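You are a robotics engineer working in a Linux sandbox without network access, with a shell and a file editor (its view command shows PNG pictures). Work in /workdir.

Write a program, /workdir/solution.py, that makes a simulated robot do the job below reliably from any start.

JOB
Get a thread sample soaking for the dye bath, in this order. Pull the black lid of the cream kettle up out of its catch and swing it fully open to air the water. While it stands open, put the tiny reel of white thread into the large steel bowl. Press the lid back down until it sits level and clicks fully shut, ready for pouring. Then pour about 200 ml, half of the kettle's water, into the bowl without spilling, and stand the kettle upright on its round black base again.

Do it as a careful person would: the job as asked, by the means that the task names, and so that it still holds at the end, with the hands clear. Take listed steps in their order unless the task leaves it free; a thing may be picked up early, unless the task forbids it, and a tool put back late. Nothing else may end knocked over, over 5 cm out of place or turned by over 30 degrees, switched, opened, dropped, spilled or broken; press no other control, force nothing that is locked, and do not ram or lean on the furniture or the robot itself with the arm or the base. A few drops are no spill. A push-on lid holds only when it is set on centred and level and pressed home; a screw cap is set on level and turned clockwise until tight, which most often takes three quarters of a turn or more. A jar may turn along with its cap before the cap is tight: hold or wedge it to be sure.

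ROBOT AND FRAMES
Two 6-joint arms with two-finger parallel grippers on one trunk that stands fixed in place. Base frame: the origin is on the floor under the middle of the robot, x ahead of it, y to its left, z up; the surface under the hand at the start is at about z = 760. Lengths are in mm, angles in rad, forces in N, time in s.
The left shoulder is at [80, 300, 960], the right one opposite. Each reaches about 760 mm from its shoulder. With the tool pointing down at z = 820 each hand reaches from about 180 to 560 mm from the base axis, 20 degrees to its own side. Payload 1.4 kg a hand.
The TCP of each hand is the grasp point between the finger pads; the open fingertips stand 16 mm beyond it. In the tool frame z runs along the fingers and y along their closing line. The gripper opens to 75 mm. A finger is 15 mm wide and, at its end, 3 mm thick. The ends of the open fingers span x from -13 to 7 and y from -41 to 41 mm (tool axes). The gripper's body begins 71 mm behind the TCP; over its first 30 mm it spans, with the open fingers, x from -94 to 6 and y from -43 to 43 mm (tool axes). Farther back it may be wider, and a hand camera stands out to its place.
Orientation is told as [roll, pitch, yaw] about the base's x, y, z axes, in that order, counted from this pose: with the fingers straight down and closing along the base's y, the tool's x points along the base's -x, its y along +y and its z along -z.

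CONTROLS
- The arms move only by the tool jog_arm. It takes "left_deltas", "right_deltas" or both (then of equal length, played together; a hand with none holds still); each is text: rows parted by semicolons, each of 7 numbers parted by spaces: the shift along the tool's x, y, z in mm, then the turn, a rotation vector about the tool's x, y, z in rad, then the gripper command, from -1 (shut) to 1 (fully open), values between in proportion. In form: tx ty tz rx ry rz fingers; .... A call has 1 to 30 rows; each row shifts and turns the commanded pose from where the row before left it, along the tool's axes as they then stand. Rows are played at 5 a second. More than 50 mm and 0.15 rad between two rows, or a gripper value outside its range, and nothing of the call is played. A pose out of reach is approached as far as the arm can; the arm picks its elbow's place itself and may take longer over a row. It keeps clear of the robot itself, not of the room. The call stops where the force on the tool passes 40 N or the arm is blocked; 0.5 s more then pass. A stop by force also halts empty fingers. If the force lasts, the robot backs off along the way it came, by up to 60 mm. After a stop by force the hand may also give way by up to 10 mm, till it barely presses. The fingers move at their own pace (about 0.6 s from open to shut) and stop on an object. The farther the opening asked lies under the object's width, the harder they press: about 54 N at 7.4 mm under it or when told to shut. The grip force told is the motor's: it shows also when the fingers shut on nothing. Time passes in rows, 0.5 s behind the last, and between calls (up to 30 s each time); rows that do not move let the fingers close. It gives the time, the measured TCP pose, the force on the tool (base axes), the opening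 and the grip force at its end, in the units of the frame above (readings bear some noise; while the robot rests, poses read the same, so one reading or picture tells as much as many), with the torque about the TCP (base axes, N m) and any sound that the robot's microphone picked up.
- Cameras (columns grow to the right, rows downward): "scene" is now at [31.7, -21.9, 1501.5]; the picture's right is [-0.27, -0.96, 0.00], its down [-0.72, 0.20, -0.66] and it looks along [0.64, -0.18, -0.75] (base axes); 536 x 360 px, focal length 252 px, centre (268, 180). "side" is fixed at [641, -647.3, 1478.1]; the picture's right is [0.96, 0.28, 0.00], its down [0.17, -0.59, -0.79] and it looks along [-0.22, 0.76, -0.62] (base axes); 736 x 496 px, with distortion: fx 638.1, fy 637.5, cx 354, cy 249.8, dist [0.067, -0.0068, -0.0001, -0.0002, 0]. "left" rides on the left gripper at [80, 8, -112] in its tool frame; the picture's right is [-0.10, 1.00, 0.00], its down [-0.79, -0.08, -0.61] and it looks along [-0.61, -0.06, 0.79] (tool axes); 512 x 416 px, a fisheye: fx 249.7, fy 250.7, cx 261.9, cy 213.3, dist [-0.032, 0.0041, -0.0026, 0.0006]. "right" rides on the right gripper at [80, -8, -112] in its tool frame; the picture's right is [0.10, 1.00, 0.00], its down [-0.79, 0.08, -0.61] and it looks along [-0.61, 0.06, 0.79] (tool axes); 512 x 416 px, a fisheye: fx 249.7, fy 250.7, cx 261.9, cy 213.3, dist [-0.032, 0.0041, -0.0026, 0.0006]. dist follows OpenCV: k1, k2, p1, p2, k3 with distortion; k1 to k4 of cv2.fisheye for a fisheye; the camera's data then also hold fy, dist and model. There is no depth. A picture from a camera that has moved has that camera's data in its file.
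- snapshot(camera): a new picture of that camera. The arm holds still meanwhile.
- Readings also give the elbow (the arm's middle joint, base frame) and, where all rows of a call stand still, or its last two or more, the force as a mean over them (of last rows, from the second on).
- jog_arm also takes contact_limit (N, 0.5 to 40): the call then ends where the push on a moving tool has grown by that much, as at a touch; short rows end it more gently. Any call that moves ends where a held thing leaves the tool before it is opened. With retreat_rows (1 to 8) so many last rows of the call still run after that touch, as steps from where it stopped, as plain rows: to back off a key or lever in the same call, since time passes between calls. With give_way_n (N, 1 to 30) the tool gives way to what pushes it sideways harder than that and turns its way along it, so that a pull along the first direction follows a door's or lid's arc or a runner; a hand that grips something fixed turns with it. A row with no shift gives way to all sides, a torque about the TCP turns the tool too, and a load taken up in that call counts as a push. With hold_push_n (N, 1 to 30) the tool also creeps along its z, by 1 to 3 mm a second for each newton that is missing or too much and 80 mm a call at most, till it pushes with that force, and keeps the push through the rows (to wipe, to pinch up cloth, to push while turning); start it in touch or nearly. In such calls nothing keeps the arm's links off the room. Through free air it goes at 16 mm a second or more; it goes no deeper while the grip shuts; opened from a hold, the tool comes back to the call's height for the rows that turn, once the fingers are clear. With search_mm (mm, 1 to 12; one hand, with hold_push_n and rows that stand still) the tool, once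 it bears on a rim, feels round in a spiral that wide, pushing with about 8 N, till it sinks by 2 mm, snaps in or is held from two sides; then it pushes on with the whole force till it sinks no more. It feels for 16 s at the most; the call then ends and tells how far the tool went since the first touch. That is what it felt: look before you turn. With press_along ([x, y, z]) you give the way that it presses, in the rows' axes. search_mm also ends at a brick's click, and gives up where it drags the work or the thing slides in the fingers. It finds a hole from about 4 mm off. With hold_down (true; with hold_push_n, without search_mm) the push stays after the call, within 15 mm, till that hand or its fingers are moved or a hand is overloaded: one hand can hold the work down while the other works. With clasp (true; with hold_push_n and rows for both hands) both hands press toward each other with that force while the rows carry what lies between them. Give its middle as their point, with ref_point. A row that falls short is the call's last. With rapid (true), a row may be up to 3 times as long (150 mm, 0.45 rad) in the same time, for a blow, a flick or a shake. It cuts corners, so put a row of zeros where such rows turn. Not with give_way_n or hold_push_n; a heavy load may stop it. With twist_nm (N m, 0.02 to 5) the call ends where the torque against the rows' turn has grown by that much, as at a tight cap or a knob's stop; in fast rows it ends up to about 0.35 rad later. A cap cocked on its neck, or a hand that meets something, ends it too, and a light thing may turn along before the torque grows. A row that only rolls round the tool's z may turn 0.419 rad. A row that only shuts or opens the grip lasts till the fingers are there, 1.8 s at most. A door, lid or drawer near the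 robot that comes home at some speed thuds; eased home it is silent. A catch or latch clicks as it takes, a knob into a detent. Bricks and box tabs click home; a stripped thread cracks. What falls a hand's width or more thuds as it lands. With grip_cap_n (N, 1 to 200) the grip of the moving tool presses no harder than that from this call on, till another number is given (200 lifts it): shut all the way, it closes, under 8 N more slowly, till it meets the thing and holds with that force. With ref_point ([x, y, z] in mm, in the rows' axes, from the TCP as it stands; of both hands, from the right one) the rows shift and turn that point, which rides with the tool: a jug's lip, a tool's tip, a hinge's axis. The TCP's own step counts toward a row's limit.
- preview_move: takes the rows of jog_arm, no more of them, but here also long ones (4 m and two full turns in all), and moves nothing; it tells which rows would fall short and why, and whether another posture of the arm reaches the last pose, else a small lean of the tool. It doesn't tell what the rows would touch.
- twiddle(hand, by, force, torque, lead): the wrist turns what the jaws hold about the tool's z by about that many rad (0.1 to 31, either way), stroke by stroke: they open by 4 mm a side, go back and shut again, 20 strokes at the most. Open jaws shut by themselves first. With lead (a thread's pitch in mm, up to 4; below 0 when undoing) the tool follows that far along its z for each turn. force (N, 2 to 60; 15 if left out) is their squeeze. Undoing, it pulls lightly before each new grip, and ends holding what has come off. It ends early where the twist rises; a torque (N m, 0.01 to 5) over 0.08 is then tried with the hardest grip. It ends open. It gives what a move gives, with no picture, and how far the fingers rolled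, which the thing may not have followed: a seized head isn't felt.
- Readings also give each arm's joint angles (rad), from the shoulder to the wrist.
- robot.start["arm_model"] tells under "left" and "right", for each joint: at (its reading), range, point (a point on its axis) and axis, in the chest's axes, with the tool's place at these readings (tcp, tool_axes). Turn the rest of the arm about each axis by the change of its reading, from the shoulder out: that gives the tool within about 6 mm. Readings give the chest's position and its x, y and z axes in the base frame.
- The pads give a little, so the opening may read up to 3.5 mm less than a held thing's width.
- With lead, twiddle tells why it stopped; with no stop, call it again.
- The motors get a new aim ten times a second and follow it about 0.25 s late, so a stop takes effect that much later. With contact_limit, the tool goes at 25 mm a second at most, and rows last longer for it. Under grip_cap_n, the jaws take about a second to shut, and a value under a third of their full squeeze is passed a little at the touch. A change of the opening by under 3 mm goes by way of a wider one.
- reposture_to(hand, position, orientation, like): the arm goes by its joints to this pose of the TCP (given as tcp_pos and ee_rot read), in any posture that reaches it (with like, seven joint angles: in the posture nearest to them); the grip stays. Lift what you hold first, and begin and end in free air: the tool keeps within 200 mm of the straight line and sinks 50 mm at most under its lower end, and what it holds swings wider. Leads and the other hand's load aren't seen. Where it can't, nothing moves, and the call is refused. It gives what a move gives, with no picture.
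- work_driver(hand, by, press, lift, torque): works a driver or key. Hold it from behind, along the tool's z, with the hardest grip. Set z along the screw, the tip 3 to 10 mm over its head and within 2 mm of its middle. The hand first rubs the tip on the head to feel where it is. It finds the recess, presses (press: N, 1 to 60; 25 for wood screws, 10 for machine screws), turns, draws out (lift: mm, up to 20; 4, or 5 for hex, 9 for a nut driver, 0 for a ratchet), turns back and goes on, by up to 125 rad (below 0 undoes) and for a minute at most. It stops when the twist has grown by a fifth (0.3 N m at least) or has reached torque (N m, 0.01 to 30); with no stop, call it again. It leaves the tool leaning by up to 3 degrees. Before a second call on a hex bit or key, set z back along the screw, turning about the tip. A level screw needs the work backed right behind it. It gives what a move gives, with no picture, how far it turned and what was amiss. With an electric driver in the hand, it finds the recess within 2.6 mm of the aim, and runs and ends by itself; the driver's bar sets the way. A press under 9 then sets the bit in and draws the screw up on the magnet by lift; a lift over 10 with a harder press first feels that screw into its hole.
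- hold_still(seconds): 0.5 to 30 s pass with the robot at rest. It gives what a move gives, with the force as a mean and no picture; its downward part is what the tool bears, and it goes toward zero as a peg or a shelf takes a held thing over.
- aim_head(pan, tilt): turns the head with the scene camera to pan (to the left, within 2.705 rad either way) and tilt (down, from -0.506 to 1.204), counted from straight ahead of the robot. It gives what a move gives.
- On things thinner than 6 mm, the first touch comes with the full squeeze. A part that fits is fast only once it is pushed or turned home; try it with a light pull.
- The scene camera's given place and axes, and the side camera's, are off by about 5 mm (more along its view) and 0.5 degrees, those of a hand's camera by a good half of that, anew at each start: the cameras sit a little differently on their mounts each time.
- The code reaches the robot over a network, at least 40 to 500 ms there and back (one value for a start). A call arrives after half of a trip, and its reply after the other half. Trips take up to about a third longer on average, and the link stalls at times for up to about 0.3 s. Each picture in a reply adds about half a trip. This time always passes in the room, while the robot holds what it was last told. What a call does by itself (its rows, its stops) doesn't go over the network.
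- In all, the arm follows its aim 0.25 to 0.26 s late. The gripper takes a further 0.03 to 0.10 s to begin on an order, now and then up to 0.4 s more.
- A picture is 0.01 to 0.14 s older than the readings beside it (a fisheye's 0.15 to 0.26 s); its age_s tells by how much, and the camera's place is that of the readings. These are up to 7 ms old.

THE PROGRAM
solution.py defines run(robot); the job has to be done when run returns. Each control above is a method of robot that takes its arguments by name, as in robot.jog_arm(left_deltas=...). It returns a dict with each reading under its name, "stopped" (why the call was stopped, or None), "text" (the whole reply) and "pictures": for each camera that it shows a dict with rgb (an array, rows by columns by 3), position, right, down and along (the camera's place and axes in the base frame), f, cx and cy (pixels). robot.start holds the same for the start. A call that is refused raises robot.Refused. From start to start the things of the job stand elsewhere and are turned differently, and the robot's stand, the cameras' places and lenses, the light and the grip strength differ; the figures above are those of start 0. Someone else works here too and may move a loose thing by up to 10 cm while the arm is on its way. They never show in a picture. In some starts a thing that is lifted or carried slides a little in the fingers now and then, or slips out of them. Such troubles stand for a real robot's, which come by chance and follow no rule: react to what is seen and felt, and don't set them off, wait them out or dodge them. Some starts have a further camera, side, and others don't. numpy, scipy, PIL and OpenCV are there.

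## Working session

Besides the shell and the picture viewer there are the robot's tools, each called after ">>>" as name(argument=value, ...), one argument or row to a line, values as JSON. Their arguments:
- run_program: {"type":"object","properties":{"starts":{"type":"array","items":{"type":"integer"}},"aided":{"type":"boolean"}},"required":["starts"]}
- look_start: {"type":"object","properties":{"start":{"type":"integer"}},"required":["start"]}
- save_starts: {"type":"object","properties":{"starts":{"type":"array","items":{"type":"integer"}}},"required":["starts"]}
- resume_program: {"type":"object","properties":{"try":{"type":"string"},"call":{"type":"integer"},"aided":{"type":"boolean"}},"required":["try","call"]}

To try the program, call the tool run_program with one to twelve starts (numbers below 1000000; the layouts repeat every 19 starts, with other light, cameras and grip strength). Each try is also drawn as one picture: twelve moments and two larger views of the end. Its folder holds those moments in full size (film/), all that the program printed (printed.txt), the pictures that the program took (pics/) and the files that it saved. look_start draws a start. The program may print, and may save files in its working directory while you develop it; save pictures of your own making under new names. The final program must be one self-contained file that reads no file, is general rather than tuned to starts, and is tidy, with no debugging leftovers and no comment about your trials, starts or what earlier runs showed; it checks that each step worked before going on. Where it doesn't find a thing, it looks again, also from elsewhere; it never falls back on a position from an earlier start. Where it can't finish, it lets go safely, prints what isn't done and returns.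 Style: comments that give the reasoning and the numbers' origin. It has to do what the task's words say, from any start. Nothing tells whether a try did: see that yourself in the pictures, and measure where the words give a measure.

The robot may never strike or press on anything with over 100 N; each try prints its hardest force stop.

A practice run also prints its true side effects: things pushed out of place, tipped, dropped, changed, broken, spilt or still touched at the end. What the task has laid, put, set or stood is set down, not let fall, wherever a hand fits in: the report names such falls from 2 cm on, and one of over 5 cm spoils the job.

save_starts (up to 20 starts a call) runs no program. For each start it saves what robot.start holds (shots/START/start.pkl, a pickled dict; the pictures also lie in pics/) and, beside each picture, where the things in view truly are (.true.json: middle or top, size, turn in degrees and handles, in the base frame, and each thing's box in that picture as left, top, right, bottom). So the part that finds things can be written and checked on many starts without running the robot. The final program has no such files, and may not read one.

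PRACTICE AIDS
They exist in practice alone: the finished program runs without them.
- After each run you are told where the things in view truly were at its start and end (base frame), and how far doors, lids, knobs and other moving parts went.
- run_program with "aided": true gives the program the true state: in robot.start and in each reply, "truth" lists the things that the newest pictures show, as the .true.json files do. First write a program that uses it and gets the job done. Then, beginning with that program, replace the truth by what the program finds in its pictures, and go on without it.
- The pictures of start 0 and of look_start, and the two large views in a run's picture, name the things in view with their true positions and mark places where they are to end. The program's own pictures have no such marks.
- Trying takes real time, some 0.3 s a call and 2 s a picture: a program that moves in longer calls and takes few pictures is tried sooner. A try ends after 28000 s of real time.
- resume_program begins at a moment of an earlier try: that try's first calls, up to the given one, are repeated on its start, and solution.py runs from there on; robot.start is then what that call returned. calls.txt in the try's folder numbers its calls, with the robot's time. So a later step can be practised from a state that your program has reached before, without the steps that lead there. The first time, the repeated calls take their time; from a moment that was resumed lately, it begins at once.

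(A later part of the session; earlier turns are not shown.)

>>> run_program(
  starts=[172621,945098,359462,955532,851227,754842,836530,430045,872503,490585,296472,691502],
)

```text
start 172621: the program ran to its end; ended at 263 s after 223 calls; force stops 0; side effects: none; picture: runs/082_start172621/film.png
truly, at the start (base frame, mm): kettle lid middle [561.0, -193.0, 975.0], turned to -0.0 degrees (shut 0.0, open 82.0); thread spool middle [413.0, 156.0, 781.0], turned 133.0 degrees; dye bowl middle [603.0, 82.0, 822.0], turned 83.0 degrees; kettle middle [560.0, -221.0, 874.0], turned -90.0 degrees; kettle switch middle [463.0, -245.0, 798.0], turned to 0.0 degrees (shut 0.0, open 14.0); kettle base cord middle [569.0, -318.0, 769.0]; kettle plug middle [540.0, -430.0, 781.0], turned -90.0 degrees; kettle base middle [560.0, -190.0, 771.0], turned -90.0 degrees; ball winder core middle [740.0, -230.0, 807.0], turned -90.0 degrees; taut yarn hank middle [676.0, 550.0, 813.0], turned -90.0 degrees; ball winder core middle [800.0, -310.0, 807.0], turned -90.0 degrees
truly, at the end (base frame, mm): kettle lid middle [561.0, -194.0, 975.0], turned to -0.0 degrees (shut 0.0, open 82.0); thread spool middle [632.0, 60.0, 778.0], turned -46.0 degrees; dye bowl middle [602.0, 84.0, 822.0], turned 86.0 degrees; kettle middle [563.0, -222.0, 874.0], turned -85.0 degrees; kettle plug middle [540.0, -430.0, 781.0], turned -90.0 degrees; kettle switch middle [469.0, -255.0, 798.0], turned to 0.0 degrees (shut 0.0, open 14.0); kettle base cord middle [569.0, -318.0, 769.0]; taut yarn hank middle [676.0, 550.0, 813.0], turned -90.0 degrees; kettle base middle [561.0, -190.0, 771.0], turned -90.0 degrees; ball winder crank middle [660.0, -670.0, 823.0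], turned to 0.0 degrees (shut 0.0, open 360.0)
truly, parts that move: kettle lid turns from 0 (shut) to 82 (open) degrees: -0 at the start, -0 to 82 on the way, -0 at the end; kettle switch turns from 0 (shut) to 14 (open) degrees: 0 at the start, 0 to 0 on the way, 0 at the end; ball winder crank turns from 0 (shut) to 360 (open) degrees: 0 at the start, 0 to 0 on the way, 0 at the end; ball winder chuck turns from 0 (shut) to 360 (open) degrees: 0 at the start, 0 to 0 on the way, 0 at the end
pour and stand the kettle back: the controller broke the call off; the robot may have moved
done

start 945098: the program ran to its end; ended at 318 s after 314 calls; force stops 0; side effects: none; picture: runs/082_start945098/film.png
truly, at the start (base frame, mm): kettle lid middle [561.0, -143.0, 975.0], turned to -0.0 degrees (shut 0.0, open 82.0); thread spool middle [393.0, 220.0, 781.0], turned -48.0 degrees; dye bowl middle [580.0, 120.0, 822.0], turned -90.0 degrees; kettle middle [560.0, -171.0, 874.0], turned -90.0 degrees; kettle switch middle [463.0, -195.0, 798.0], turned to 0.0 degrees (shut 0.0, open 14.0); kettle plug middle [540.0, -380.0, 781.0], turned -90.0 degrees; kettle base cord middle [569.0, -268.0, 769.0]; kettle base middle [560.0, -140.0, 771.0], turned -90.0 degrees; ball winder core middle [740.0, -180.0, 807.0], turned -90.0 degrees; ball winder core middle [800.0, -260.0, 807.0], turned -90.0 degrees; ball winder crank middle [660.0, -620.0, 823.0], turned to 0.0 degrees (shut 0.0, open 360.0); taut yarn hank middle [676.0, 600.0, 813.0], turned -90.0 degrees
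truly, at the end (base frame, mm): kettle lid middle [566.0, -144.0, 975.0], turned to -0.0 degrees (shut 0.0, open 82.0); thread spool middle [619.0, 105.0, 778.0], turned 142.0 degrees; dye bowl middle [581.0, 120.0, 822.0], turned -91.0 degrees; kettle middle [566.0, -172.0, 874.0], turned -89.0 degrees; kettle plug middle [540.0, -380.0, 781.0], turned -90.0 degrees; kettle switch middle [469.0, -197.0, 798.0], turned to 0.0 degrees (shut 0.0, open 14.0); kettle base cord middle [569.0, -268.0, 769.0]; ball winder crank middle [660.0, -620.0, 823.0], turned to 0.0 degrees (shut 0.0, open 360.0); taut yarn hank middle [676.0, 600.0, 813.0], turned -90.0 degrees
truly, parts that move: kettle lid turns from 0 (shut) to 82 (open) degrees: -0 at the start, -0 to 82 on the way, -0 at the end; kettle switch turns from 0 (shut) to 14 (open) degrees: 0 at the start, 0 to 0 on the way, 0 at the end; ball winder crank turns from 0 (shut) to 360 (open) degrees: 0 at the start, 0 to 0 on the way, 0 at the end; ball winder chuck turns from 0 (shut) to 360 (open) degrees: 0 at the start, 0 to 0 on the way, 0 at the end; spool winder run key slides from 0 (shut) to 2 (open) mm: -0 at the start, -0 to -0 on the way, -0 at the end
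pour and stand the kettle back: the controller broke the call off; the robot may have moved
done

start 359462: the program ran to its end; ended at 302 s after 182 calls; force stops 0; side effects: none; picture: runs/082_start359462/film.png
truly, at the start (base frame, mm): kettle lid middle [611.0, -93.0, 975.0], turned to -0.0 degrees (shut 0.0, open 82.0); thread spool middle [449.0, 92.0, 781.0], turned 157.0 degrees; dye bowl middle [667.0, 194.0, 822.0], turned 6.0 degrees; kettle middle [610.0, -121.0, 874.0], turned -90.0 degrees; kettle switch middle [513.0, -145.0, 798.0], turned to 0.0 degrees (shut 0.0, open 14.0); kettle plug middle [590.0, -330.0, 781.0], turned -90.0 degrees; kettle base cord middle [619.0, -218.0, 769.0]; kettle base middle [610.0, -90.0, 771.0], turned -90.0 degrees; ball winder crank middle [710.0, -570.0, 823.0], turned to 0.0 degrees (shut 0.0, open 360.0); ball winder core middle [790.0, -130.0, 807.0], turned -90.0 degrees
truly, at the end (base frame, mm): kettle lid middle [612.0, -94.0, 975.0], turned to -0.0 degrees (shut 0.0, open 82.0); thread spool middle [699.0, 195.0, 778.0], turned -56.0 degrees; dye bowl middle [667.0, 194.0, 822.0], turned 6.0 degrees; kettle middle [610.0, -122.0, 874.0], turned -92.0 degrees; kettle plug middle [590.0, -330.0, 781.0], turned -90.0 degrees; kettle switch middle [513.0, -142.0, 798.0], turned to 0.0 degrees (shut 0.0, open 14.0); ball winder crank middle [710.0, -570.0, 823.0], turned to 0.0 degrees (shut 0.0, open 360.0); kettle base cord middle [619.0, -218.0, 769.0]
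truly, parts that move: kettle lid turns from 0 (shut) to 82 (open) degrees: -0 at the start, -0 to 82 on the way, -0 at the end; kettle switch turns from 0 (shut) to 14 (open) degrees: 0 at the start, 0 to 0 on the way, 0 at the end; ball winder crank turns from 0 (shut) to 360 (open) degrees: 0 at the start, 0 to 0 on the way, 0 at the end; ball winder chuck turns from 0 (shut) to 360 (open) degrees: 0 at the start, 0 to 0 on the way, 0 at the end; spool winder run key slides from 0 (shut) to 2 (open) mm: -0 at the start, -0 to -0 on the way, -0 at the end; counter zero key slides from 0 (shut) to 2 (open) mm: -0 at the start, -0 to -0 on the way, -0 at the end
done

start 955532: the program ran to its end; ended at 264 s after 223 calls; force stops 0; side effects: none; picture: runs/082_start955532/film.png
truly, at the start (base frame, mm): kettle lid middle [611.0, -143.0, 975.0], turned to -0.0 degrees (shut 0.0, open 82.0); thread spool middle [394.0, 193.0, 781.0], turned 99.0 degrees; dye bowl middle [654.0, 111.0, 822.0], turned -171.0 degrees; kettle middle [610.0, -171.0, 874.0], turned -90.0 degrees; kettle switch middle [513.0, -195.0, 798.0], turned to 0.0 degrees (shut 0.0, open 14.0); kettle plug middle [590.0, -380.0, 781.0], turned -90.0 degrees; kettle base cord middle [619.0, -268.0, 769.0]; kettle base middle [610.0, -140.0, 771.0], turned -90.0 degrees; ball winder core middle [790.0, -180.0, 807.0], turned -90.0 degrees
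truly, at the end (base frame, mm): kettle lid middle [611.0, -145.0, 975.0], turned to -0.0 degrees (shut 0.0, open 82.0); thread spool middle [669.0, 94.0, 778.0], turned -53.0 degrees; dye bowl middle [655.0, 113.0, 822.0], turned -172.0 degrees; kettle middle [611.0, -173.0, 874.0], turned -87.0 degrees; kettle plug middle [590.0, -380.0, 781.0], turned -90.0 degrees; kettle switch middle [516.0, -201.0, 798.0], turned to 0.0 degrees (shut 0.0, open 14.0); kettle base cord middle [619.0, -267.0, 769.0]
truly, parts that move: kettle lid turns from 0 (shut) to 82 (open) degrees: -0 at the start, -0 to 82 on the way, -0 at the end; kettle switch turns from 0 (shut) to 14 (open) degrees: 0 at the start, 0 to 0 on the way, 0 at the end; ball winder crank turns from 0 (shut) to 360 (open) degrees: 0 at the start, 0 to 0 on the way, 0 at the end; ball winder chuck turns from 0 (shut) to 360 (open) degrees: 0 at the start, 0 to 0 on the way, 0 at the end
pour and stand the kettle back: the controller broke the call off; the robot may have moved
done

start 851227: the program ran to its end; ended at 308 s after 226 calls; force stops 0; side effects: none; picture: runs/082_start851227/film.png
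truly, at the start (base frame, mm): kettle lid middle [611.0, -143.0, 975.0], turned to -0.0 degrees (shut 0.0, open 82.0); thread spool middle [418.0, 323.0, 781.0], turned -120.0 degrees; dye bowl middle [630.0, 120.0, 822.0], turned -90.0 degrees; kettle middle [610.0, -171.0, 874.0], turned -90.0 degrees; kettle switch middle [513.0, -195.0, 798.0], turned to 0.0 degrees (shut 0.0, open 14.0); kettle plug middle [590.0, -380.0, 781.0], turned -90.0 degrees; kettle base cord middle [619.0, -268.0, 769.0]; kettle base middle [610.0, -140.0, 771.0], turned -90.0 degrees; ball winder core middle [790.0, -180.0, 807.0], turned -90.0 degrees; taut yarn hank middle [726.0, 600.0, 813.0], turned -90.0 degrees
truly, at the end (base frame, mm): kettle lid middle [615.0, -145.0, 975.0], turned to -0.0 degrees (shut 0.0, open 82.0); thread spool middle [659.0, 112.0, 778.0], turned -57.0 degrees; dye bowl middle [630.0, 119.0, 822.0], turned -90.0 degrees; kettle middle [613.0, -173.0, 874.0], turned -93.0 degrees; kettle plug middle [590.0, -380.0, 781.0], turned -90.0 degrees; kettle switch middle [515.0, -192.0, 798.0], turned to 0.0 degrees (shut 0.0, open 14.0); kettle base cord middle [619.0, -268.0, 769.0]
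truly, parts that move: kettle lid turns from 0 (shut) to 82 (open) degrees: -0 at the start, -0 to 81.8 on the way, -0 at the end; kettle switch turns from 0 (shut) to 14 (open) degrees: 0 at the start, 0 to 0 on the way, 0 at the end; ball winder crank turns from 0 (shut) to 360 (open) degrees: 0 at the start, 0 to 0 on the way, 0 at the end; ball winder chuck turns from 0 (shut) to 360 (open) degrees: 0 at the start, 0 to 0 on the way, 0 at the end; spool winder run key slides from 0 (shut) to 2 (open) mm: -0 at the start, -0 to -0 on the way, -0 at the end
pour and stand the kettle back: the controller broke the call off; the robot may have moved
done

start 754842: the program ran to its end; ended at 308 s after 224 calls; force stops 0; side effects: none; picture: runs/082_start754842/film.png
truly, at the start (base frame, mm): kettle lid middle [561.0, -143.0, 975.0], turned to -0.0 degrees (shut 0.0, open 82.0); thread spool middle [387.0, 154.0, 781.0], turned -9.0 degrees; dye bowl middle [571.0, 110.0, 822.0], turned -96.0 degrees; kettle middle [560.0, -171.0, 874.0], turned -90.0 degrees; kettle switch middle [463.0, -195.0, 798.0], turned to 0.0 degrees (shut 0.0, open 14.0); kettle plug middle [540.0, -380.0, 781.0], turned -90.0 degrees; kettle base cord middle [569.0, -268.0, 769.0]; kettle base middle [560.0, -140.0, 771.0], turned -90.0 degrees; ball winder core middle [740.0, -180.0, 807.0], turned -90.0 degrees; ball winder core middle [800.0, -260.0, 807.0], turned -90.0 degrees; ball winder crank middle [660.0, -620.0, 823.0], turned to 0.0 degrees (shut 0.0, open 360.0); taut yarn hank middle [676.0, 600.0, 813.0], turned -90.0 degrees
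truly, at the end (base frame, mm): kettle lid middle [561.0, -143.0, 975.0], turned to -0.0 degrees (shut 0.0, open 82.0); thread spool middle [606.0, 105.0, 778.0], turned 143.0 degrees; dye bowl middle [570.0, 111.0, 822.0], turned -94.0 degrees; kettle middle [563.0, -171.0, 874.0], turned -86.0 degrees; kettle plug middle [540.0, -380.0, 781.0], turned -90.0 degrees; kettle switch middle [469.0, -202.0, 798.0], turned to 0.0 degrees (shut 0.0, open 14.0); kettle base cord middle [569.0, -268.0, 769.0]; ball winder crank middle [660.0, -620.0, 823.0], turned to 0.0 degrees (shut 0.0, open 360.0); taut yarn hank middle [676.0, 600.0, 813.0], turned -90.0 degrees
truly, parts that move: kettle lid turns from 0 (shut) to 82 (open) degrees: -0 at the start, -0 to 82 on the way, -0 at the end; kettle switch turns from 0 (shut) to 14 (open) degrees: 0 at the start, 0 to 0 on the way, 0 at the end; ball winder crank turns from 0 (shut) to 360 (open) degrees: 0 at the start, 0 to 0 on the way, 0 at the end; ball winder chuck turns from 0 (shut) to 360 (open) degrees: 0 at the start, 0 to 0 on the way, 0 at the end
pour and stand the kettle back: the controller broke the call off; the robot may have moved
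done

start 836530: the program ran to its end; ended at 269 s after 217 calls; force stops 0; side effects: none; picture: runs/082_start836530/film.png
truly, at the start (base frame, mm): kettle lid middle [511.0, -143.0, 975.0], turned to -0.0 degrees (shut 0.0, open 82.0); thread spool middle [352.0, 285.0, 781.0], turned -145.0 degrees; dye bowl middle [520.0, 107.0, 822.0], turned -84.0 degrees; kettle middle [510.0, -171.0, 874.0], turned -90.0 degrees; kettle switch middle [413.0, -195.0, 798.0], turned to 0.0 degrees (shut 0.0, open 14.0); kettle plug middle [490.0, -380.0, 781.0], turned -90.0 degrees; kettle base cord middle [519.0, -268.0, 769.0]; kettle base middle [510.0, -140.0, 771.0], turned -90.0 degrees; ball winder core middle [690.0, -180.0, 807.0], turned -90.0 degrees; ball winder core middle [750.0, -260.0, 807.0], turned -90.0 degrees; taut yarn hank middle [626.0, 600.0, 813.0], turned -90.0 degrees; ball winder crank middle [610.0, -620.0, 823.0], turned to 0.0 degrees (shut 0.0, open 360.0); ball winder chuck middle [760.0, -548.0, 811.0], turned to 0.0 degrees (shut 0.0, open 360.0); empty spool middle [750.0, -40.0, 811.0], turned -90.0 degrees
truly, at the end (base frame, mm): kettle lid middle [512.0, -144.0, 975.0], turned to -0.0 degrees (shut 0.0, open 82.0); thread spool middle [548.0, 96.0, 778.0], turned 160.0 degrees; dye bowl middle [520.0, 107.0, 822.0], turned -83.0 degrees; kettle middle [513.0, -172.0, 874.0], turned -87.0 degrees; kettle plug middle [490.0, -380.0, 781.0], turned -90.0 degrees; kettle switch middle [417.0, -200.0, 798.0], turned to 0.0 degrees (shut 0.0, open 14.0); kettle base cord middle [519.0, -268.0, 769.0]; ball winder crank middle [610.0, -620.0, 823.0], turned to 0.0 degrees (shut 0.0, open 360.0);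 taut yarn hank middle [626.0, 600.0, 813.0], turned -90.0 degrees; kettle base middle [510.0, -140.0, 771.0], turned -90.0 degrees
truly, parts that move: kettle lid turns from 0 (shut) to 82 (open) degrees: -0 at the start, -0 to 82 on the way, -0 at the end; kettle switch turns from 0 (shut) to 14 (open) degrees: 0 at the start, 0 to 0 on the way, 0 at the end; ball winder crank turns from 0 (shut) to 360 (open) degrees: 0 at the start, 0 to 0 on the way, 0 at the end; ball winder chuck turns from 0 (shut) to 360 (open) degrees: 0 at the start, 0 to 0 on the way, 0 at the end; spool winder run key slides from 0 (shut) to 2 (open) mm: -0 at the start, -0 to -0 on the way, -0 at the end
pour and stand the kettle back: the controller broke the call off; the robot may have moved
done

start 430045: the program ran to its end; ended at 325 s after 242 calls; force stops 0; side effects: none; picture: runs/082_start430045/film.png
truly, at the start (base frame, mm): kettle lid middle [611.0, -143.0, 975.0], turned to -0.0 degrees (shut 0.0, open 82.0); thread spool middle [412.0, 168.0, 781.0], turned -135.0 degrees; dye bowl middle [638.0, 132.0, 822.0], turned -10.0 degrees; kettle middle [610.0, -171.0, 874.0], turned -90.0 degrees; kettle switch middle [513.0, -195.0, 798.0], turned to 0.0 degrees (shut 0.0, open 14.0); kettle plug middle [590.0, -380.0, 781.0], turned -90.0 degrees; kettle base cord middle [619.0, -268.0, 769.0]; kettle base middle [610.0, -140.0, 771.0], turned -90.0 degrees; ball winder core middle [790.0, -180.0, 807.0], turned -90.0 degrees
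truly, at the end (base frame, mm): kettle lid middle [614.0, -145.0, 975.0], turned to -0.0 degrees (shut 0.0, open 82.0); thread spool middle [662.0, 114.0, 778.0], turned 139.0 degrees; dye bowl middle [637.0, 136.0, 822.0], turned -7.0 degrees; kettle middle [615.0, -173.0, 874.0], turned -86.0 degrees; kettle plug middle [590.0, -380.0, 781.0], turned -90.0 degrees; kettle switch middle [521.0, -203.0, 798.0], turned to 0.0 degrees (shut 0.0, open 14.0); kettle base cord middle [619.0, -267.0, 769.0]
truly, parts that move: kettle lid turns from 0 (shut) to 82 (open) degrees: -0 at the start, -0 to 82 on the way, -0 at the end; kettle switch turns from 0 (shut) to 14 (open) degrees: 0 at the start, 0 to 0 on the way, 0 at the end; ball winder crank turns from 0 (shut) to 360 (open) degrees: 0 at the start, 0 to 0 on the way, 0 at the end; ball winder chuck turns from 0 (shut) to 360 (open) degrees: 0 at the start, 0 to 0 on the way, 0 at the end
put the reel into the bowl: the thing is not where it was
pour and stand the kettle back: the controller broke the call off; the robot may have moved
done

start 872503: the program ran to its end; ended at 363 s after 275 calls; force stops 0; side effects: none; picture: runs/082_start872503/film.png
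truly, at the start (base frame, mm): kettle lid middle [561.0, -93.0, 975.0], turned to -0.0 degrees (shut 0.0, open 82.0); thread spool middle [416.0, 174.0, 781.0], turned 157.0 degrees; dye bowl middle [593.0, 196.0, 822.0], turned 94.0 degrees; kettle middle [560.0, -121.0, 874.0], turned -90.0 degrees; kettle plug middle [540.0, -330.0, 781.0], turned -90.0 degrees; kettle switch middle [463.0, -145.0, 798.0], turned to 0.0 degrees (shut 0.0, open 14.0); kettle base cord middle [569.0, -218.0, 769.0]; kettle base middle [560.0, -90.0, 771.0], turned -90.0 degrees; ball winder crank middle [660.0, -570.0, 823.0], turned to 0.0 degrees (shut 0.0, open 360.0); ball winder core middle [740.0, -130.0, 807.0], turned -90.0 degrees; ball winder core middle [800.0, -210.0, 807.0], turned -90.0 degrees
truly, at the end (base frame, mm): kettle lid middle [562.0, -97.0, 975.0], turned to -0.0 degrees (shut 0.0, open 82.0); thread spool middle [629.0, 203.0, 778.0], turned -38.0 degrees; dye bowl middle [594.0, 197.0, 822.0], turned 93.0 degrees; kettle middle [562.0, -125.0, 874.0], turned -89.0 degrees; kettle plug middle [540.0, -330.0, 781.0], turned -90.0 degrees; kettle switch middle [465.0, -150.0, 798.0], turned to 0.0 degrees (shut 0.0, open 14.0); ball winder crank middle [660.0, -570.0, 823.0], turned to 0.0 degrees (shut 0.0, open 360.0); kettle base cord middle [569.0, -218.0, 769.0]
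truly, parts that move: kettle lid turns from 0 (shut) to 82 (open) degrees: -0 at the start, -0 to 81.8 on the way, -0 at the end; kettle switch turns from 0 (shut) to 14 (open) degrees: 0 at the start, 0 to 0 on the way, 0 at the end; ball winder crank turns from 0 (shut) to 360 (open) degrees: 0 at the start, 0 to 0 on the way, 0 at the end; ball winder chuck turns from 0 (shut) to 360 (open) degrees: 0 at the start, 0 to 0 on the way, 0 at the end; spool winder run key slides from 0 (shut) to 2 (open) mm: -0 at the start, -0 to -0 on the way, -0 at the end
pour and stand the kettle back: the controller broke the call off; the robot may have moved
pour and stand the kettle back: the kettle has slid in the fingers
done

start 490585: the program ran to its end; ended at 359 s after 280 calls; force stops 0; side effects: none; picture: runs/082_start490585/film.png
truly, at the start (base frame, mm): kettle lid middle [511.0, -93.0, 975.0], turned to -0.0 degrees (shut 0.0, open 82.0); thread spool middle [373.0, 356.0, 781.0], turned 101.0 degrees; dye bowl middle [514.0, 181.0, 822.0], turned 178.0 degrees; kettle middle [510.0, -121.0, 874.0], turned -90.0 degrees; kettle plug middle [490.0, -330.0, 781.0], turned -90.0 degrees; kettle switch middle [413.0, -145.0, 798.0], turned to 0.0 degrees (shut 0.0, open 14.0); kettle base cord middle [519.0, -218.0, 769.0]; kettle base middle [510.0, -90.0, 771.0], turned -90.0 degrees; ball winder crank middle [610.0, -570.0, 823.0], turned to 0.0 degrees (shut 0.0, open 360.0); ball winder core middle [690.0, -130.0, 807.0], turned -90.0 degrees; ball winder core middle [750.0, -210.0, 807.0], turned -90.0 degrees; ball winder chuck middle [760.0, -498.0, 811.0], turned to 0.0 degrees (shut 0.0, open 360.0)
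truly, at the end (base frame, mm): kettle lid middle [511.0, -94.0, 975.0], turned to -0.0 degrees (shut 0.0, open 82.0); thread spool middle [544.0, 170.0, 778.0], turned -50.0 degrees; dye bowl middle [514.0, 182.0, 822.0], turned 179.0 degrees; kettle middle [511.0, -122.0, 874.0], turned -88.0 degrees; kettle plug middle [490.0, -330.0, 781.0], turned -90.0 degrees; ball winder crank middle [610.0, -570.0, 823.0], turned to 0.0 degrees (shut 0.0, open 360.0); kettle switch middle [415.0, -148.0, 798.0], turned to 0.0 degrees (shut 0.0, open 14.0); kettle base cord middle [519.0, -218.0, 769.0]; taut yarn hank middle [626.0, 650.0, 813.0], turned -90.0 degrees
truly, parts that move: kettle lid turns from 0 (shut) to 82 (open) degrees: -0 at the start, -0 to 81.9 on the way, -0 at the end; kettle switch turns from 0 (shut) to 14 (open) degrees: 0 at the start, 0 to 0 on the way, 0 at the end; ball winder crank turns from 0 (shut) to 360 (open) degrees: 0 at the start, 0 to 0 on the way, 0 at the end; ball winder chuck turns from 0 (shut) to 360 (open) degrees: 0 at the start, 0 to 0 on the way, 0 at the end; spool winder run key slides from 0 (shut) to 2 (open) mm: -0 at the start, -0 to -0 on the way, -0 at the end
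pour and stand the kettle back: the controller broke the call off; the robot may have moved
pour and stand the kettle back: the kettle has slid in the fingers
done

start 296472: the program ran to its end; ended at 348 s after 227 calls; force stops 0; side effects: none; picture: runs/082_start296472/film.png
truly, at the start (base frame, mm): kettle lid middle [561.0, -93.0, 975.0], turned to -0.0 degrees (shut 0.0, open 82.0); thread spool middle [342.0, 359.0, 781.0], turned -43.0 degrees; dye bowl middle [561.0, 171.0, 822.0], turned -100.0 degrees; kettle middle [560.0, -121.0, 874.0], turned -90.0 degrees; kettle plug middle [540.0, -330.0, 781.0], turned -90.0 degrees; kettle switch middle [463.0, -145.0, 798.0], turned to 0.0 degrees (shut 0.0, open 14.0); kettle base cord middle [569.0, -218.0, 769.0]; kettle base middle [560.0, -90.0, 771.0], turned -90.0 degrees; ball winder crank middle [660.0, -570.0, 823.0], turned to 0.0 degrees (shut 0.0, open 360.0); ball winder core middle [740.0, -130.0, 807.0], turned -90.0 degrees; ball winder core middle [800.0, -210.0, 807.0], turned -90.0 degrees
truly, at the end (base frame, mm): kettle lid middle [566.0, -93.0, 975.0], turned to -0.0 degrees (shut 0.0, open 82.0); thread spool middle [581.0, 182.0, 778.0], turned -34.0 degrees; dye bowl middle [560.0, 171.0, 822.0], turned -99.0 degrees; kettle middle [567.0, -121.0, 874.0], turned -87.0 degrees; kettle plug middle [540.0, -330.0, 781.0], turned -90.0 degrees; ball winder crank middle [660.0, -570.0, 823.0], turned to 0.0 degrees (shut 0.0, open 360.0); kettle switch middle [472.0, -150.0, 798.0], turned to 0.0 degrees (shut 0.0, open 14.0); kettle base cord middle [569.0, -218.0, 769.0]
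truly, parts that move: kettle lid turns from 0 (shut) to 82 (open) degrees: -0 at the start, -0 to 82 on the way, -0 at the end; kettle switch turns from 0 (shut) to 14 (open) degrees: 0 at the start, 0 to 0 on the way, 0 at the end; ball winder crank turns from 0 (shut) to 360 (open) degrees: 0 at the start, 0 to 0 on the way, 0 at the end; ball winder chuck turns from 0 (shut) to 360 (open) degrees: 0 at the start, 0 to 0 on the way, 0 at the end; spool winder run key slides from 0 (shut) to 2 (open) mm: -0 at the start, -0 to -0 on the way, -0 at the end
pour and stand the kettle back: the controller broke the call off; the robot may have moved
done

start 691502: the program ran to its end; ended at 353 s after 270 calls; force stops 0; side effects: none; picture: runs/082_start691502/film.png
truly, at the start (base frame, mm): kettle lid middle [611.0, -143.0, 975.0], turned to -0.0 degrees (shut 0.0, open 82.0); thread spool middle [399.0, 265.0, 781.0], turned -158.0 degrees; dye bowl middle [640.0, 106.0, 822.0], turned 4.0 degrees; kettle middle [610.0, -171.0, 874.0], turned -90.0 degrees; kettle switch middle [513.0, -195.0, 798.0], turned to 0.0 degrees (shut 0.0, open 14.0); kettle plug middle [590.0, -380.0, 781.0], turned -90.0 degrees; kettle base cord middle [619.0, -268.0, 769.0]; kettle base middle [610.0, -140.0, 771.0], turned -90.0 degrees; ball winder core middle [790.0, -180.0, 807.0], turned -90.0 degrees
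truly, at the end (base frame, mm): kettle lid middle [608.0, -144.0, 975.0], turned to -0.0 degrees (shut 0.0, open 82.0); thread spool middle [663.0, 80.0, 778.0], turned -54.0 degrees; dye bowl middle [641.0, 107.0, 822.0], turned 3.0 degrees; kettle middle [607.0, -172.0, 874.0], turned -90.0 degrees; kettle plug middle [590.0, -380.0, 781.0], turned -90.0 degrees; kettle switch middle [511.0, -196.0, 798.0], turned to 0.0 degrees (shut 0.0, open 14.0); kettle base cord middle [619.0, -268.0, 769.0]
truly, parts that move: kettle lid turns from 0 (shut) to 82 (open) degrees: -0 at the start, -0 to 82 on the way, -0 at the end; kettle switch turns from 0 (shut) to 14 (open) degrees: 0 at the start, 0 to 0 on the way, 0 at the end; ball winder crank turns from 0 (shut) to 360 (open) degrees: 0 at the start, 0 to 0 on the way, 0 at the end; ball winder chuck turns from 0 (shut) to 360 (open) degrees: 0 at the start, 0 to 0 on the way, 0 at the end
pour and stand the kettle back: the controller broke the call off; the robot may have moved
pour and stand the kettle back: the kettle has slid in the fingers
done
```

```bash
cd /workdir; grep -l "broke the call off" runs/*/printed.txt runs/*/calls.txt | sed 's/_.*//' | sort | uniq -c; ls runs/082_start172621; for d in runs/082_*; do echo == $d; grep -n -i -E "broke|refus" $d/calls.txt | cut -c1-300; done; echo; cut -c1-220 runs/082_start172621/calls.txt | sed -n 130,225p
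```

```text
     11 runs/082
calls.txt
film
film.png
pics
printed.txt
solution.py
== runs/082_start172621
== runs/082_start296472
== runs/082_start359462
== runs/082_start430045
== runs/082_start490585
== runs/082_start691502
== runs/082_start754842
== runs/082_start836530
== runs/082_start851227
== runs/082_start872503
== runs/082_start945098
== runs/082_start955532

130 166.8 s snapshot
131 168.0 s reposture_to
132 168.1 s snapshot
133 169.3 s reposture_to
134 169.3 s snapshot
135 170.6 s reposture_to
136 170.7 s snapshot
137 172.0 s reposture_to
138 172.1 s snapshot
139 173.4 s reposture_to
140 173.5 s snapshot
141 181.2 s reposture_to
142 181.3 s snapshot
143 182.5 s reposture_to
144 182.6 s snapshot
145 183.8 s reposture_to
146 183.9 s snapshot
147 185.2 s reposture_to
148 185.2 s snapshot
149 186.5 s reposture_to
150 186.6 s snapshot
151 187.8 s reposture_to
152 187.9 s snapshot
153 189.1 s reposture_to
154 189.2 s snapshot
155 190.2 s reposture_to
156 190.3 s snapshot
157 191.6 s reposture_to
158 191.7 s snapshot
159 192.8 s reposture_to
160 192.9 s snapshot
161 194.0 s reposture_to
162 194.1 s snapshot
163 195.2 s reposture_to
164 195.3 s snapshot
165 196.5 s reposture_to
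166 196.6 s snapshot
167 197.7 s reposture_to
168 197.7 s snapshot
169 198.9 s reposture_to
170 198.9 s snapshot
171 200.7 s jog_arm
172 202.8 s jog_arm
173 206.2 s jog_arm
174 209.4 s jog_arm
175 210.5 s aim_head
176 210.6 s snapshot
177 215.8 s jog_arm
178 215.9 s snapshot
179 219.2 s jog_arm
180 219.9 s jog_arm
181 220.0 s snapshot
182 221.3 s jog_arm
183 222.1 s jog_arm
184 222.2 s snapshot
185 224.3 s jog_arm
186 225.1 s jog_arm
187 226.2 s jog_arm
188 227.0 s jog_arm
189 227.1 s snapshot
190 228.3 s reposture_to
191 228.4 s snapshot
192 229.5 s reposture_to
193 229.6 s snapshot
194 230.7 s reposture_to
195 230.8 s snapshot
196 231.9 s reposture_to
197 232.0 s snapshot
198 240.9 s hold_still
199 241.0 s snapshot
200 242.2 s reposture_to
201 242.3 s snapshot
202 243.5 s reposture_to
203 243.6 s snapshot
204 244.8 s reposture_to
205 244.9 s snapshot
206 246.1 s reposture_to
207 246.1 s snapshot
208 247.3 s reposture_to
209 247.3 s snapshot
210 248.4 s reposture_to
211 248.5 s snapshot
212 249.6 s reposture_to
213 249.6 s snapshot
214 250.7 s reposture_to
215 250.8 s snapshot
216 252.0 s reposture_to
217 252.0 s snapshot
218 253.6 s jog_arm
219 255.8 s jog_arm
220 259.2 s jog_arm
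221 259.3 s snapshot
222 262.7 s jog_arm
```

```bash
cd /workdir; sed -n 985,1299p solution.py
```

```text
        arm, hold = self.left, self.reel_hold
        ahead = bowl @ standing(0, 0, 0, heading(arm, bowl.p) - bowl.yaw())
        tips = [(x, y, 16) for x in (-13, 7) for y in (-16, 16)]
        lowest = np.vstack([hold(arc(REEL_R, -REEL_HALF)), hold(arc(REEL_R, REEL_HALF)), tips]) - hold.p
        over = ahead.R @ (-40, 0, 130)
        for pitch in range(72, 43, -2):
            R = pointing(deg(pitch), 0) @ turn(UP * deg(100))
            beyond, above = np.interp(pitch, (50, 60, 72), (50, 40, 28)), np.interp(pitch, (46, 56), (14, 1))
            spot = np.r_[beyond, 27, FLOOR_Z + above - (lowest @ R[2]).min()]
            down = ahead @ Pose(spot - R @ hold.p, R)
            if all(arm.reaches(down.shifted(over * part), 0.45 if pitch > 56 else 0.2) for part in (0, 1.4)):
                return down, over
        raise Failed('the bowl is out of reach')

    def over_bowl(self, opening):
        """Bring the left hand over the bowl; gives the bowl as it is seen from there, and the picture."""
        down, over = self.into_bowl(self.bowl)
        self.hop(self.left, down.shifted(over * 1.4), opening)
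        return self.look_from(self.left, self.left.goal, bowl_shape, self.bowl, True, enough=0.5)

    def lower_reel(self):
        arm, bowl = self.left, self.over_bowl(0)[0]
        down, over = self.into_bowl(bowl)
        down, over = self.into_bowl(self.look_from(arm, down.shifted(over), bowl_shape, bowl, enough=0.4)[0])
        arm.move(down.shifted(over * 0.1), step=15)
        arm.settle(2, 2)
        arm.move(down, step=6)
        if not arm.holds() or np.linalg.norm(arm.error()[:3]) > 15:
            raise Failed('the reel has not come down on the floor of the bowl')
        arm.move(opening=arm.read('opening') + 18)
        arm.move(down.shifted(over), step=15)

    def reel_in_bowl(self):
        """The left hand sees all of the bowl's floor, but may see it in glare; the head sees its far part."""
        if floor_taken(*self.over_bowl(50)):
            return True
        self.park(self.left)
        view = self.survey()
        return floor_taken(best(candidates(view, bowl_shape, TABLE))[0], view)

    def put_reel(self):
        self.survey()
        if not self.carries_reel():
            if self.reel_hold and self.reel_in_bowl():      # it has left the fingers: where to?
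                return
            self.take_reel(*self.find_reel())
        self.lower_reel()
        if not self.reel_in_bowl():
            raise Failed('the reel is not to be seen in the bowl')

    # ---- the pour

    def post_watcher(self):
        """Stand the left hand's camera where it sees the kettle from the side all the way. Its pictures
        are levelled once, while the kettle is still on its base: by the known heights of kettle and bowl."""
        if self.level is None:
            place = np.r_[self.bowl.p[:2] + (-240, 10), 1025]
            way = 0.55 * self.kettle.p + 0.45 * self.bowl.p - place
            self.post = Pose(place, pointing(deg(19), np.arctan2(way[1], way[0]) + deg(5)))
        self.left.opening = 75
        kettle, view = self.look_from(self.left, self.post, kettle_shape(0), self.kettle, True)
        kettle = best_turn(view, kettle)
        bowl = (self.level.inv() if self.level else kettle @ self.kettle.inv()) @ self.bowl
        bowl, score = fit(view, bowl_shape, bowl, doubt(bowl, kettle(MIDDLE), 3, deg(1.5), 6), 9)
        if score < SURE:
            raise Failed('the bowl is not where it was')
        if self.level is None:
            rim, span = bowl(UP * RIM_Z), bowl(UP * RIM_Z) - kettle(MIDDLE)
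            up = unit(kettle.R[:, 2] + bowl.R[:, 2])
            up = unit(up + span * (TABLE + RIM_Z - SEAT - MIDDLE[2] - up @ span) / (span @ span))
            level = Pose(self.bowl(UP * RIM_Z), turn(np.cross(up, UP))) @ Pose(-rim)
            if max((level @ thing).lean() for thing in (kettle, bowl)) > deg(2):
                raise Failed('the kettle and the bowl do not stand level')
            self.level, self.home = level, (level @ kettle).upright(MIDDLE)
        self.kettle, self.bowl = self.level @ kettle, standing(*(self.level @ bowl)(UP * RIM_Z)[:2], TABLE)

    def watch(self, sure=True):
        """Where the held kettle truly is, and with that how it now hangs in the hand. It creeps by up to
        12 mm and 4 degrees between two looks; more is a slip, which is looked at again once it is over.
        On the way back (not `sure`) neither that nor a bad picture must stop it."""
        arm = self.right
        for _ in range(3):
            if not arm.holds():
                raise Failed('the kettle has slipped out of the fingers')
            view, guess = self.left.look(self.level), arm.pose() @ self.hold
            kettle, score = locate_held(view, guess, arm.pose())
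            if score < SURE:
                kettle = guess
            self.hold = arm.pose().inv() @ kettle
            self.steepest = max(self.steepest, tilt_of(kettle))
            jump = np.linalg.norm(kettle(MIDDLE) - guess(MIDDLE)) > 20 or angle_between(kettle, guess) > deg(8)
            self.slipped |= jump or angle_between(kettle @ GRASP, arm.pose()) > deg(15)
            if score > SURE and not jump:
                break
            arm.wait(1)
            arm.goal = arm.pose()                   # a load that has shifted teaches nothing about the lead
        if sure and (self.slipped or score < SURE):
            raise Failed('the kettle has slid in the fingers' if self.slipped else 'the kettle is not to be seen')
        return kettle, view

    def hanging(self, aside=deg(50)):
        """How a kettle that has slipped is to come down. It may hang like a pendulum, which no turn of the
        wrist will right. So the hand keeps its level, and turns only to bring the spout within `aside` of
        its way. The lean is towards the bowl, so the kettle is drawn back till its flank clears the rim."""
        if not self.slipped:
            return Pose()
        twist = Pose(R=GRASP.R @ self.hold.R)
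        leaning = on_edge(turn(UP * np.clip(-twist.yaw() - aside, 0, deg(55))) @ twist.R)
        for away in range(0, 91, 10):               # its low edge must still meet the base
            pose = leaning.shifted((-away, 0, 0))
            x, y, z = (self.home @ pose).inv()(self.bowl(arc(RIM, RIM_Z))).T
            if np.maximum(np.hypot(x, y) - kettle_radius(z), z - LIP[2]).min() > 15:
                break
        return pose

    def carry(self, kettle, sure=True):
        arm, self.aloft = self.right, True
        arm.weight = np.interp(self.steepest, (FIRST_DROP, HALF_POURED), (FULL, HALF))
        arm.balance = self.hold(BALANCE)
        arm.learn(0.7)
        try:
            arm.travel(kettle @ self.hanging() @ self.hold.inv())
        except (FellShort, self.robot.Refused):
            if sure:                                # on the way back the next pose may still be reached
                raise
            arm.goal = arm.pose()
        return self.watch(sure)

    def follow(self, view, shape, thing):
        """A thing on the table in the watcher's picture: about where it was, or else moved, or None."""
        for slide, enough in ((4, 0.5), (50, 0.6)):
            found, score = fit(view, shape, thing, doubt(thing, view.pivot, 1, 0.003, slide), 7)
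            if score > enough:
                return Pose(np.r_[found.p[:2], thing.p[2]], thing.R)
        return None

    def take_kettle(self):
        """Grip the upright of the handle from the side, one finger inside it: so the pads bear the
        kettle's leverage flat on, and the pour is a roll of the wrist."""
        arm, kettle = self.right, self.kettle
        arm.opening = 55
        for back in (120, 45):
            kettle, _ = self.look_from(arm, kettle @ GRASP.back(back), kettle_shape(0), kettle, back > 100)
        arm.move(kettle @ GRASP.back(-10), step=10)
        arm.settle()
        arm.grip(17, 26)                            # the handle is 22 mm thick
        self.hold, self.free_lead, self.slipped = arm.goal.inv() @ self.kettle, arm.lead.copy(), False
        arm.move()
        self.watch()

    def lift_kettle(self):
        start = (self.right.pose() @ self.hold).upright(MIDDLE)
        for height in (0, 30, 60):
            kettle, _ = self.carry(start.shifted(UP * height))
        if kettle.p[2] < start.p[2] + 30:
            raise Failed('the kettle has not come off its base')

    def plan_pour(self, bowl):
        """The way to tilt: the lip 60 mm inside the rim, drawn round towards the robot as far as needed.
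        For a bowl at the very end of the arm's reach 45 mm must do, with a straighter elbow."""
        arm = self.right
        choices = itertools.product(((60, 0.45), (45, 0.25)), deg([15, 35, 55, 70]), deg([0, 10, -10, 20]))
        for (inside, bend), around, yaw in choices:
            spot = standing(*bowl.p, self.home.yaw() + yaw - around)((inside - RIM, 0, 0))
            way = (pouring(deg(tilt), self.home, spot, yaw) @ self.hold.inv() for tilt in (85, 68, 50))
            if all(arm.reaches(tool, bend) and arm.reaches(arm.braced(tool), bend) for tool in way):
                return lambda tilt: pouring(tilt, self.home, spot, yaw)
        raise Failed('the bowl is out of reach of the kettle')

    def pour(self):
        """How much runs out depends on the tilt alone, so the tilt is crept up to, by the camera."""
        self.tilted = self.plan_pour(self.bowl)
        creep = np.arange(FIRST_DROP - deg(1.5), HALF_POURED, deg(1.5))     # small steps make a thin stream
        for tilt in np.r_[deg([12, 25, 38, 50, 60, 68, 72]), creep, [HALF_POURED] * 8]:
            kettle, view = self.carry(self.tilted(tilt))
            bowl = self.follow(view, bowl_shape, self.bowl)
            if bowl is None:
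                raise Failed('the bowl is gone')
            if np.linalg.norm(bowl.p - self.bowl.p) > 10:
                self.bowl, self.tilted = bowl, self.plan_pour(bowl)
                self.carry(self.tilted(tilt))
            if self.steepest > HALF_POURED - deg(0.3):
                self.right.wait(8)                  # till the stream has thinned out to drops
                self.poured = True
                self.watch(False)
                return
        raise Failed('the kettle does not tilt far enough')

    def seated(self, kettle):
        """In the dish of its base the kettle has 5 mm of play; on the dish's rim it leans by 4 degrees."""
        off = kettle.minus(self.home)
        return np.linalg.norm(off[:2]) < 7 and abs(off[2]) < 3.5 and np.linalg.norm(off[3:5]) < deg(2.2)

    def roll_upright(self):
        """Right a slipped kettle about its low edge, which bears half of it, and towards the end slide it
        into the dish. Gives the hand's pose that turns it far enough to get at the handle again."""
        arm, leaning = self.right, self.hanging()
        upright = leaning.upright().R
        lean, away = leaning.minus(Pose(R=upright))[3:], leaning.p - on_edge(leaning.R).p
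        arm.weight, arm.balance = arm.weight / 2, np.zeros(3)
        for leans, stays in ((0.75, 1), (0.5, 1), (0.25, 0.7), (0.1, 0.3), (0, 0)):
            kettle = self.home @ on_edge(turn(leans * lean) @ upright).shifted(stays * away)
            arm.travel(Pose((kettle @ self.hold.inv()).p, arm.goal.R))
        self.hold = arm.goal.inv() @ kettle
        return self.home @ self.hanging(deg(25)) @ self.hold.inv()

    def lower_kettle(self):
        """Into the middle of the base, which shows from under the lifted kettle; then hand the weight over."""
        arm = self.right
        self.carry(self.home.shifted(UP * 60), False)
        if not self.slipped:                        # else each further move lets it sag more
            _, view = self.carry(self.home.shifted(UP * 90), False)
            base = self.follow(view, base_shape, self.home.shifted(UP * (TABLE - SEAT)))
            self.home = base.shifted(UP * (SEAT - TABLE)) if base else self.home
        for height in (50, 30, 18, 18, 9, 1, -3):
            kettle, _ = self.carry(self.home.shifted(UP * height), False)
            if kettle(low_edge(kettle.R))[2] < SEAT + 1:
                break
        arm.lead = self.free_lead.copy()
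        rest = self.roll_upright() if self.slipped else arm.pose()
        arm.weight = 0.0
        arm.travel(rest)

    def stand_kettle(self):
        """Right the kettle the way it came, and set it down until it sits. If it has slipped it need only
        stand: it is then let go and taken anew."""
        for tilt in deg([76, 66, 54, 40, 25, 12]):
            if self.tilted and tilt < tilt_of(self.right.pose() @ GRASP.inv()) - deg(2):
                self.carry(self.tilted(tilt), False)
        for _ in range(3):
            self.lower_kettle()
            kettle, _ = self.watch(False)
            self.aloft = kettle.lean() > deg(12) or kettle.p[2] > SEAT + 18
            if self.seated(kettle) or self.slipped and not self.aloft:
                break
        if self.aloft:
            raise Failed('the kettle does not come to stand')

    def pour_water(self):
        self.survey()
        self.post_watcher()
        if not (self.poured and self.seated(self.kettle)):
            self.take_kettle()
            self.lift_kettle()
            if not self.poured:
                self.pour()
            self.stand_kettle()
            self.withdraw(self.right)
            view = self.left.look(self.level)
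            kettle, score = fit(view, kettle_shape(0), self.home, doubt(self.home, self.home.p, 4, deg(2), 4, 0.1), 9)
            if score < SURE or not self.seated(kettle):
                raise Failed('the kettle does not sit on its base')

    # ---- all of it

    def withdraw(self, arm):
        """Let go, unless it is the reel, draw back along the fingers and park."""
        if arm.opening == 0 and not (arm is self.left and self.carries_reel()):
            arm.move(arm.pose(), opening=50)
        if arm.goal.p[2] < 1020 or arm.goal.p[0] > 420:
            arm.move(arm.goal.back(next((mm for mm in (110, 60) if arm.reaches(arm.goal.back(mm))), 0)), step=15)
        self.park(arm)

    def clear_hands(self):
        """After a step, done or not: the kettle down and both hands out of the way."""
        if self.aloft and self.right.holds():
            self.stand_kettle()
        self.aloft, self.right.weight = False, 0.0
        self.withdraw(self.right)
        self.withdraw(self.left)

    def give_back_reel(self):
        """A reel that cannot be put into the bowl is set down where it was taken."""
        if self.carries_reel():
            self.hop(self.left, self.reel_taken.back(80), 0)
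            self.left.move(self.reel_taken, step=10)
            self.left.move(opening=self.left.read('opening') + 18)

    def works(self, name, step):
        try:
            step()
        except (Failed, self.robot.Refused) as trouble:
            print(f'{name}: {trouble}')
            return False
        return True

    def attempt(self, name, step):
        """A step is begun afresh, with a new look at everything, until it has worked."""
        for _ in range(6):
            done = self.works(name, step)
            if not any(self.works('clear the hands', self.clear_hands) for _ in range(3)):
                return False
            if done:
                return True
        return False

    def begin(self):
        """The hands start low over the table, in front of the things: back and up first."""
        for arm in (self.right, self.left):
            arm.fly(arm.goal.shifted((-40, 0, 130)))
            self.park(arm)

    def run(self):
        self.works('raise the hands', self.begin)
        steps = [('open the lid', self.open_lid), ('put the reel into the bowl', self.put_reel),
                 ('shut the lid', self.shut_lid), ('pour and stand the kettle back', self.pour_water)]
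        while steps and self.attempt(*steps[0]):
            steps.pop(0)
        if steps:
            self.attempt('set the reel down', self.give_back_reel)
        print('not done: ' + ', '.join(name for name, _ in steps) if steps else 'done')


def run(robot):
    Job(robot).run()
```

```bash
cd /workdir/dev; cat t75.py; python3 t75.py 082; grep -n "Refused" ../solution.py
```

```text
# the tilt that each try reached, from its own pictures
exec(open('/workdir/dev/t74.py').read().split("def job(d)")[0])
src=open('/workdir/dev/p4.py').read(); exec(src[src.index('def pouring'):src.index('def low_edge')])
def job(d):
    fs=sorted(glob.glob(d+'/pics/*.png'))[4 if os.path.exists(d+'/pics/000_side.png') else 3:]
    calls=[l.split()[-1] for l in open(d+'/calls.txt') if l.strip()]; t=[float(l.split()[1]) for l in open(d+'/calls.txt') if l.strip()]
    h=max(i for i,c in enumerate(calls) if c=='hold_still' and t[i]-t[i-1]>7.5); peak=fs[calls[:h].count('snapshot')]
    out=[]
    for i in [i for i in range(len(fs)-1) if 'scene' in fs[i] and 'left' in fs[i+1] and fs[i]<peak and json.load(open(fs[i+1][:-4]+'.json'))['along'][2]>0.15]:
        r=first_level(fs[i],fs[i+1]); k=best_turn(r['view'],r['kettle']); L,b,lean,_=levelled(r['view'],r['K'],r['B'],k)
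        out.append(f"{np.degrees(k.yaw()-r['kettle'].yaw()):.0f}/{lean:.1f}")
    home=(L@k).upright(MIDDLE); v=pic(peak); v.pose=L@v.pose; fits=[]
    for around,yaw in itertools.product(deg([15,35,55,70]),deg([0,10,-10,20])):
        g=pouring(deg(83),home,standing(*r['B'].p,home.yaw()+yaw-around)((60-RIM,0,0)),yaw)
        fits.append(fit(v,kettle_shape(0),g,doubt(g,g(MIDDLE),10,deg(5)),9))
    P,s=best(fits); T=np.degrees(tilt_of(P))
    return f"{d[-15:]} turn/lean {' '.join(out)} | fit {s:.2f} tilt {T:.1f} -> {200+24*(T-83.1):.0f} ml; lip {np.linalg.norm((P(LIP)-r['B'].p)[:2]):.0f} mm from the bowl's middle"
if __name__=='__main__':
    with mp.Pool(2) as p:
        for o in p.imap(job,sorted(sum((glob.glob(f'/workdir/runs/{a}*') for a in sys.argv[1:]),[]))): print(o)
082_start172621 turn/lean -11/0.3 -11/0.3 | fit 0.24 tilt 93.3 -> 444 ml; lip 112 mm from the bowl's middle
082_start296472 turn/lean -0/0.9 -0/0.8 | fit 0.35 tilt 84.5 -> 235 ml; lip 100 mm from the bowl's middle
082_start359462 turn/lean -0/0.6 | fit 0.65 tilt 83.8 -> 216 ml; lip 65 mm from the bowl's middle
082_start430045 turn/lean 0/0.6 -0/0.5 | fit 0.27 tilt 90.5 -> 378 ml; lip 105 mm from the bowl's middle
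082_start490585 turn/lean 0/0.5 0/0.5 0/0.5 | fit 0.30 tilt 76.6 -> 44 ml; lip 81 mm from the bowl's middle
082_start691502 turn/lean -0/0.7 -0/0.6 -0/0.7 | fit 0.30 tilt 79.6 -> 117 ml; lip 90 mm from the bowl's middle
082_start754842 turn/lean -0/0.6 -0/0.4 | fit 0.28 tilt 74.2 -> -12 ml; lip 77 mm from the bowl's middle
082_start836530 turn/lean -0/0.4 0/0.5 | fit 0.27 tilt 78.2 -> 83 ml; lip 86 mm from the bowl's middle
082_start851227 turn/lean 0/0.5 0/0.5 | fit 0.26 tilt 87.0 -> 294 ml; lip 92 mm from the bowl's middle
082_start872503 turn/lean -0/0.4 -0/0.4 -0/0.5 | fit 0.26 tilt 74.8 -> 1 ml; lip 37 mm from the bowl's middle
082_start945098 turn/lean -0/0.5 0/0.6 | fit 0.26 tilt 86.9 -> 292 ml; lip 92 mm from the bowl's middle
082_start955532 turn/lean -0/0.5 -0/0.5 | fit 0.25 tilt 86.2 -> 275 ml; lip 69 mm from the bowl's middle
1107:        except (FellShort, self.robot.Refused):
1266:        except (Failed, self.robot.Refused) as trouble:
```

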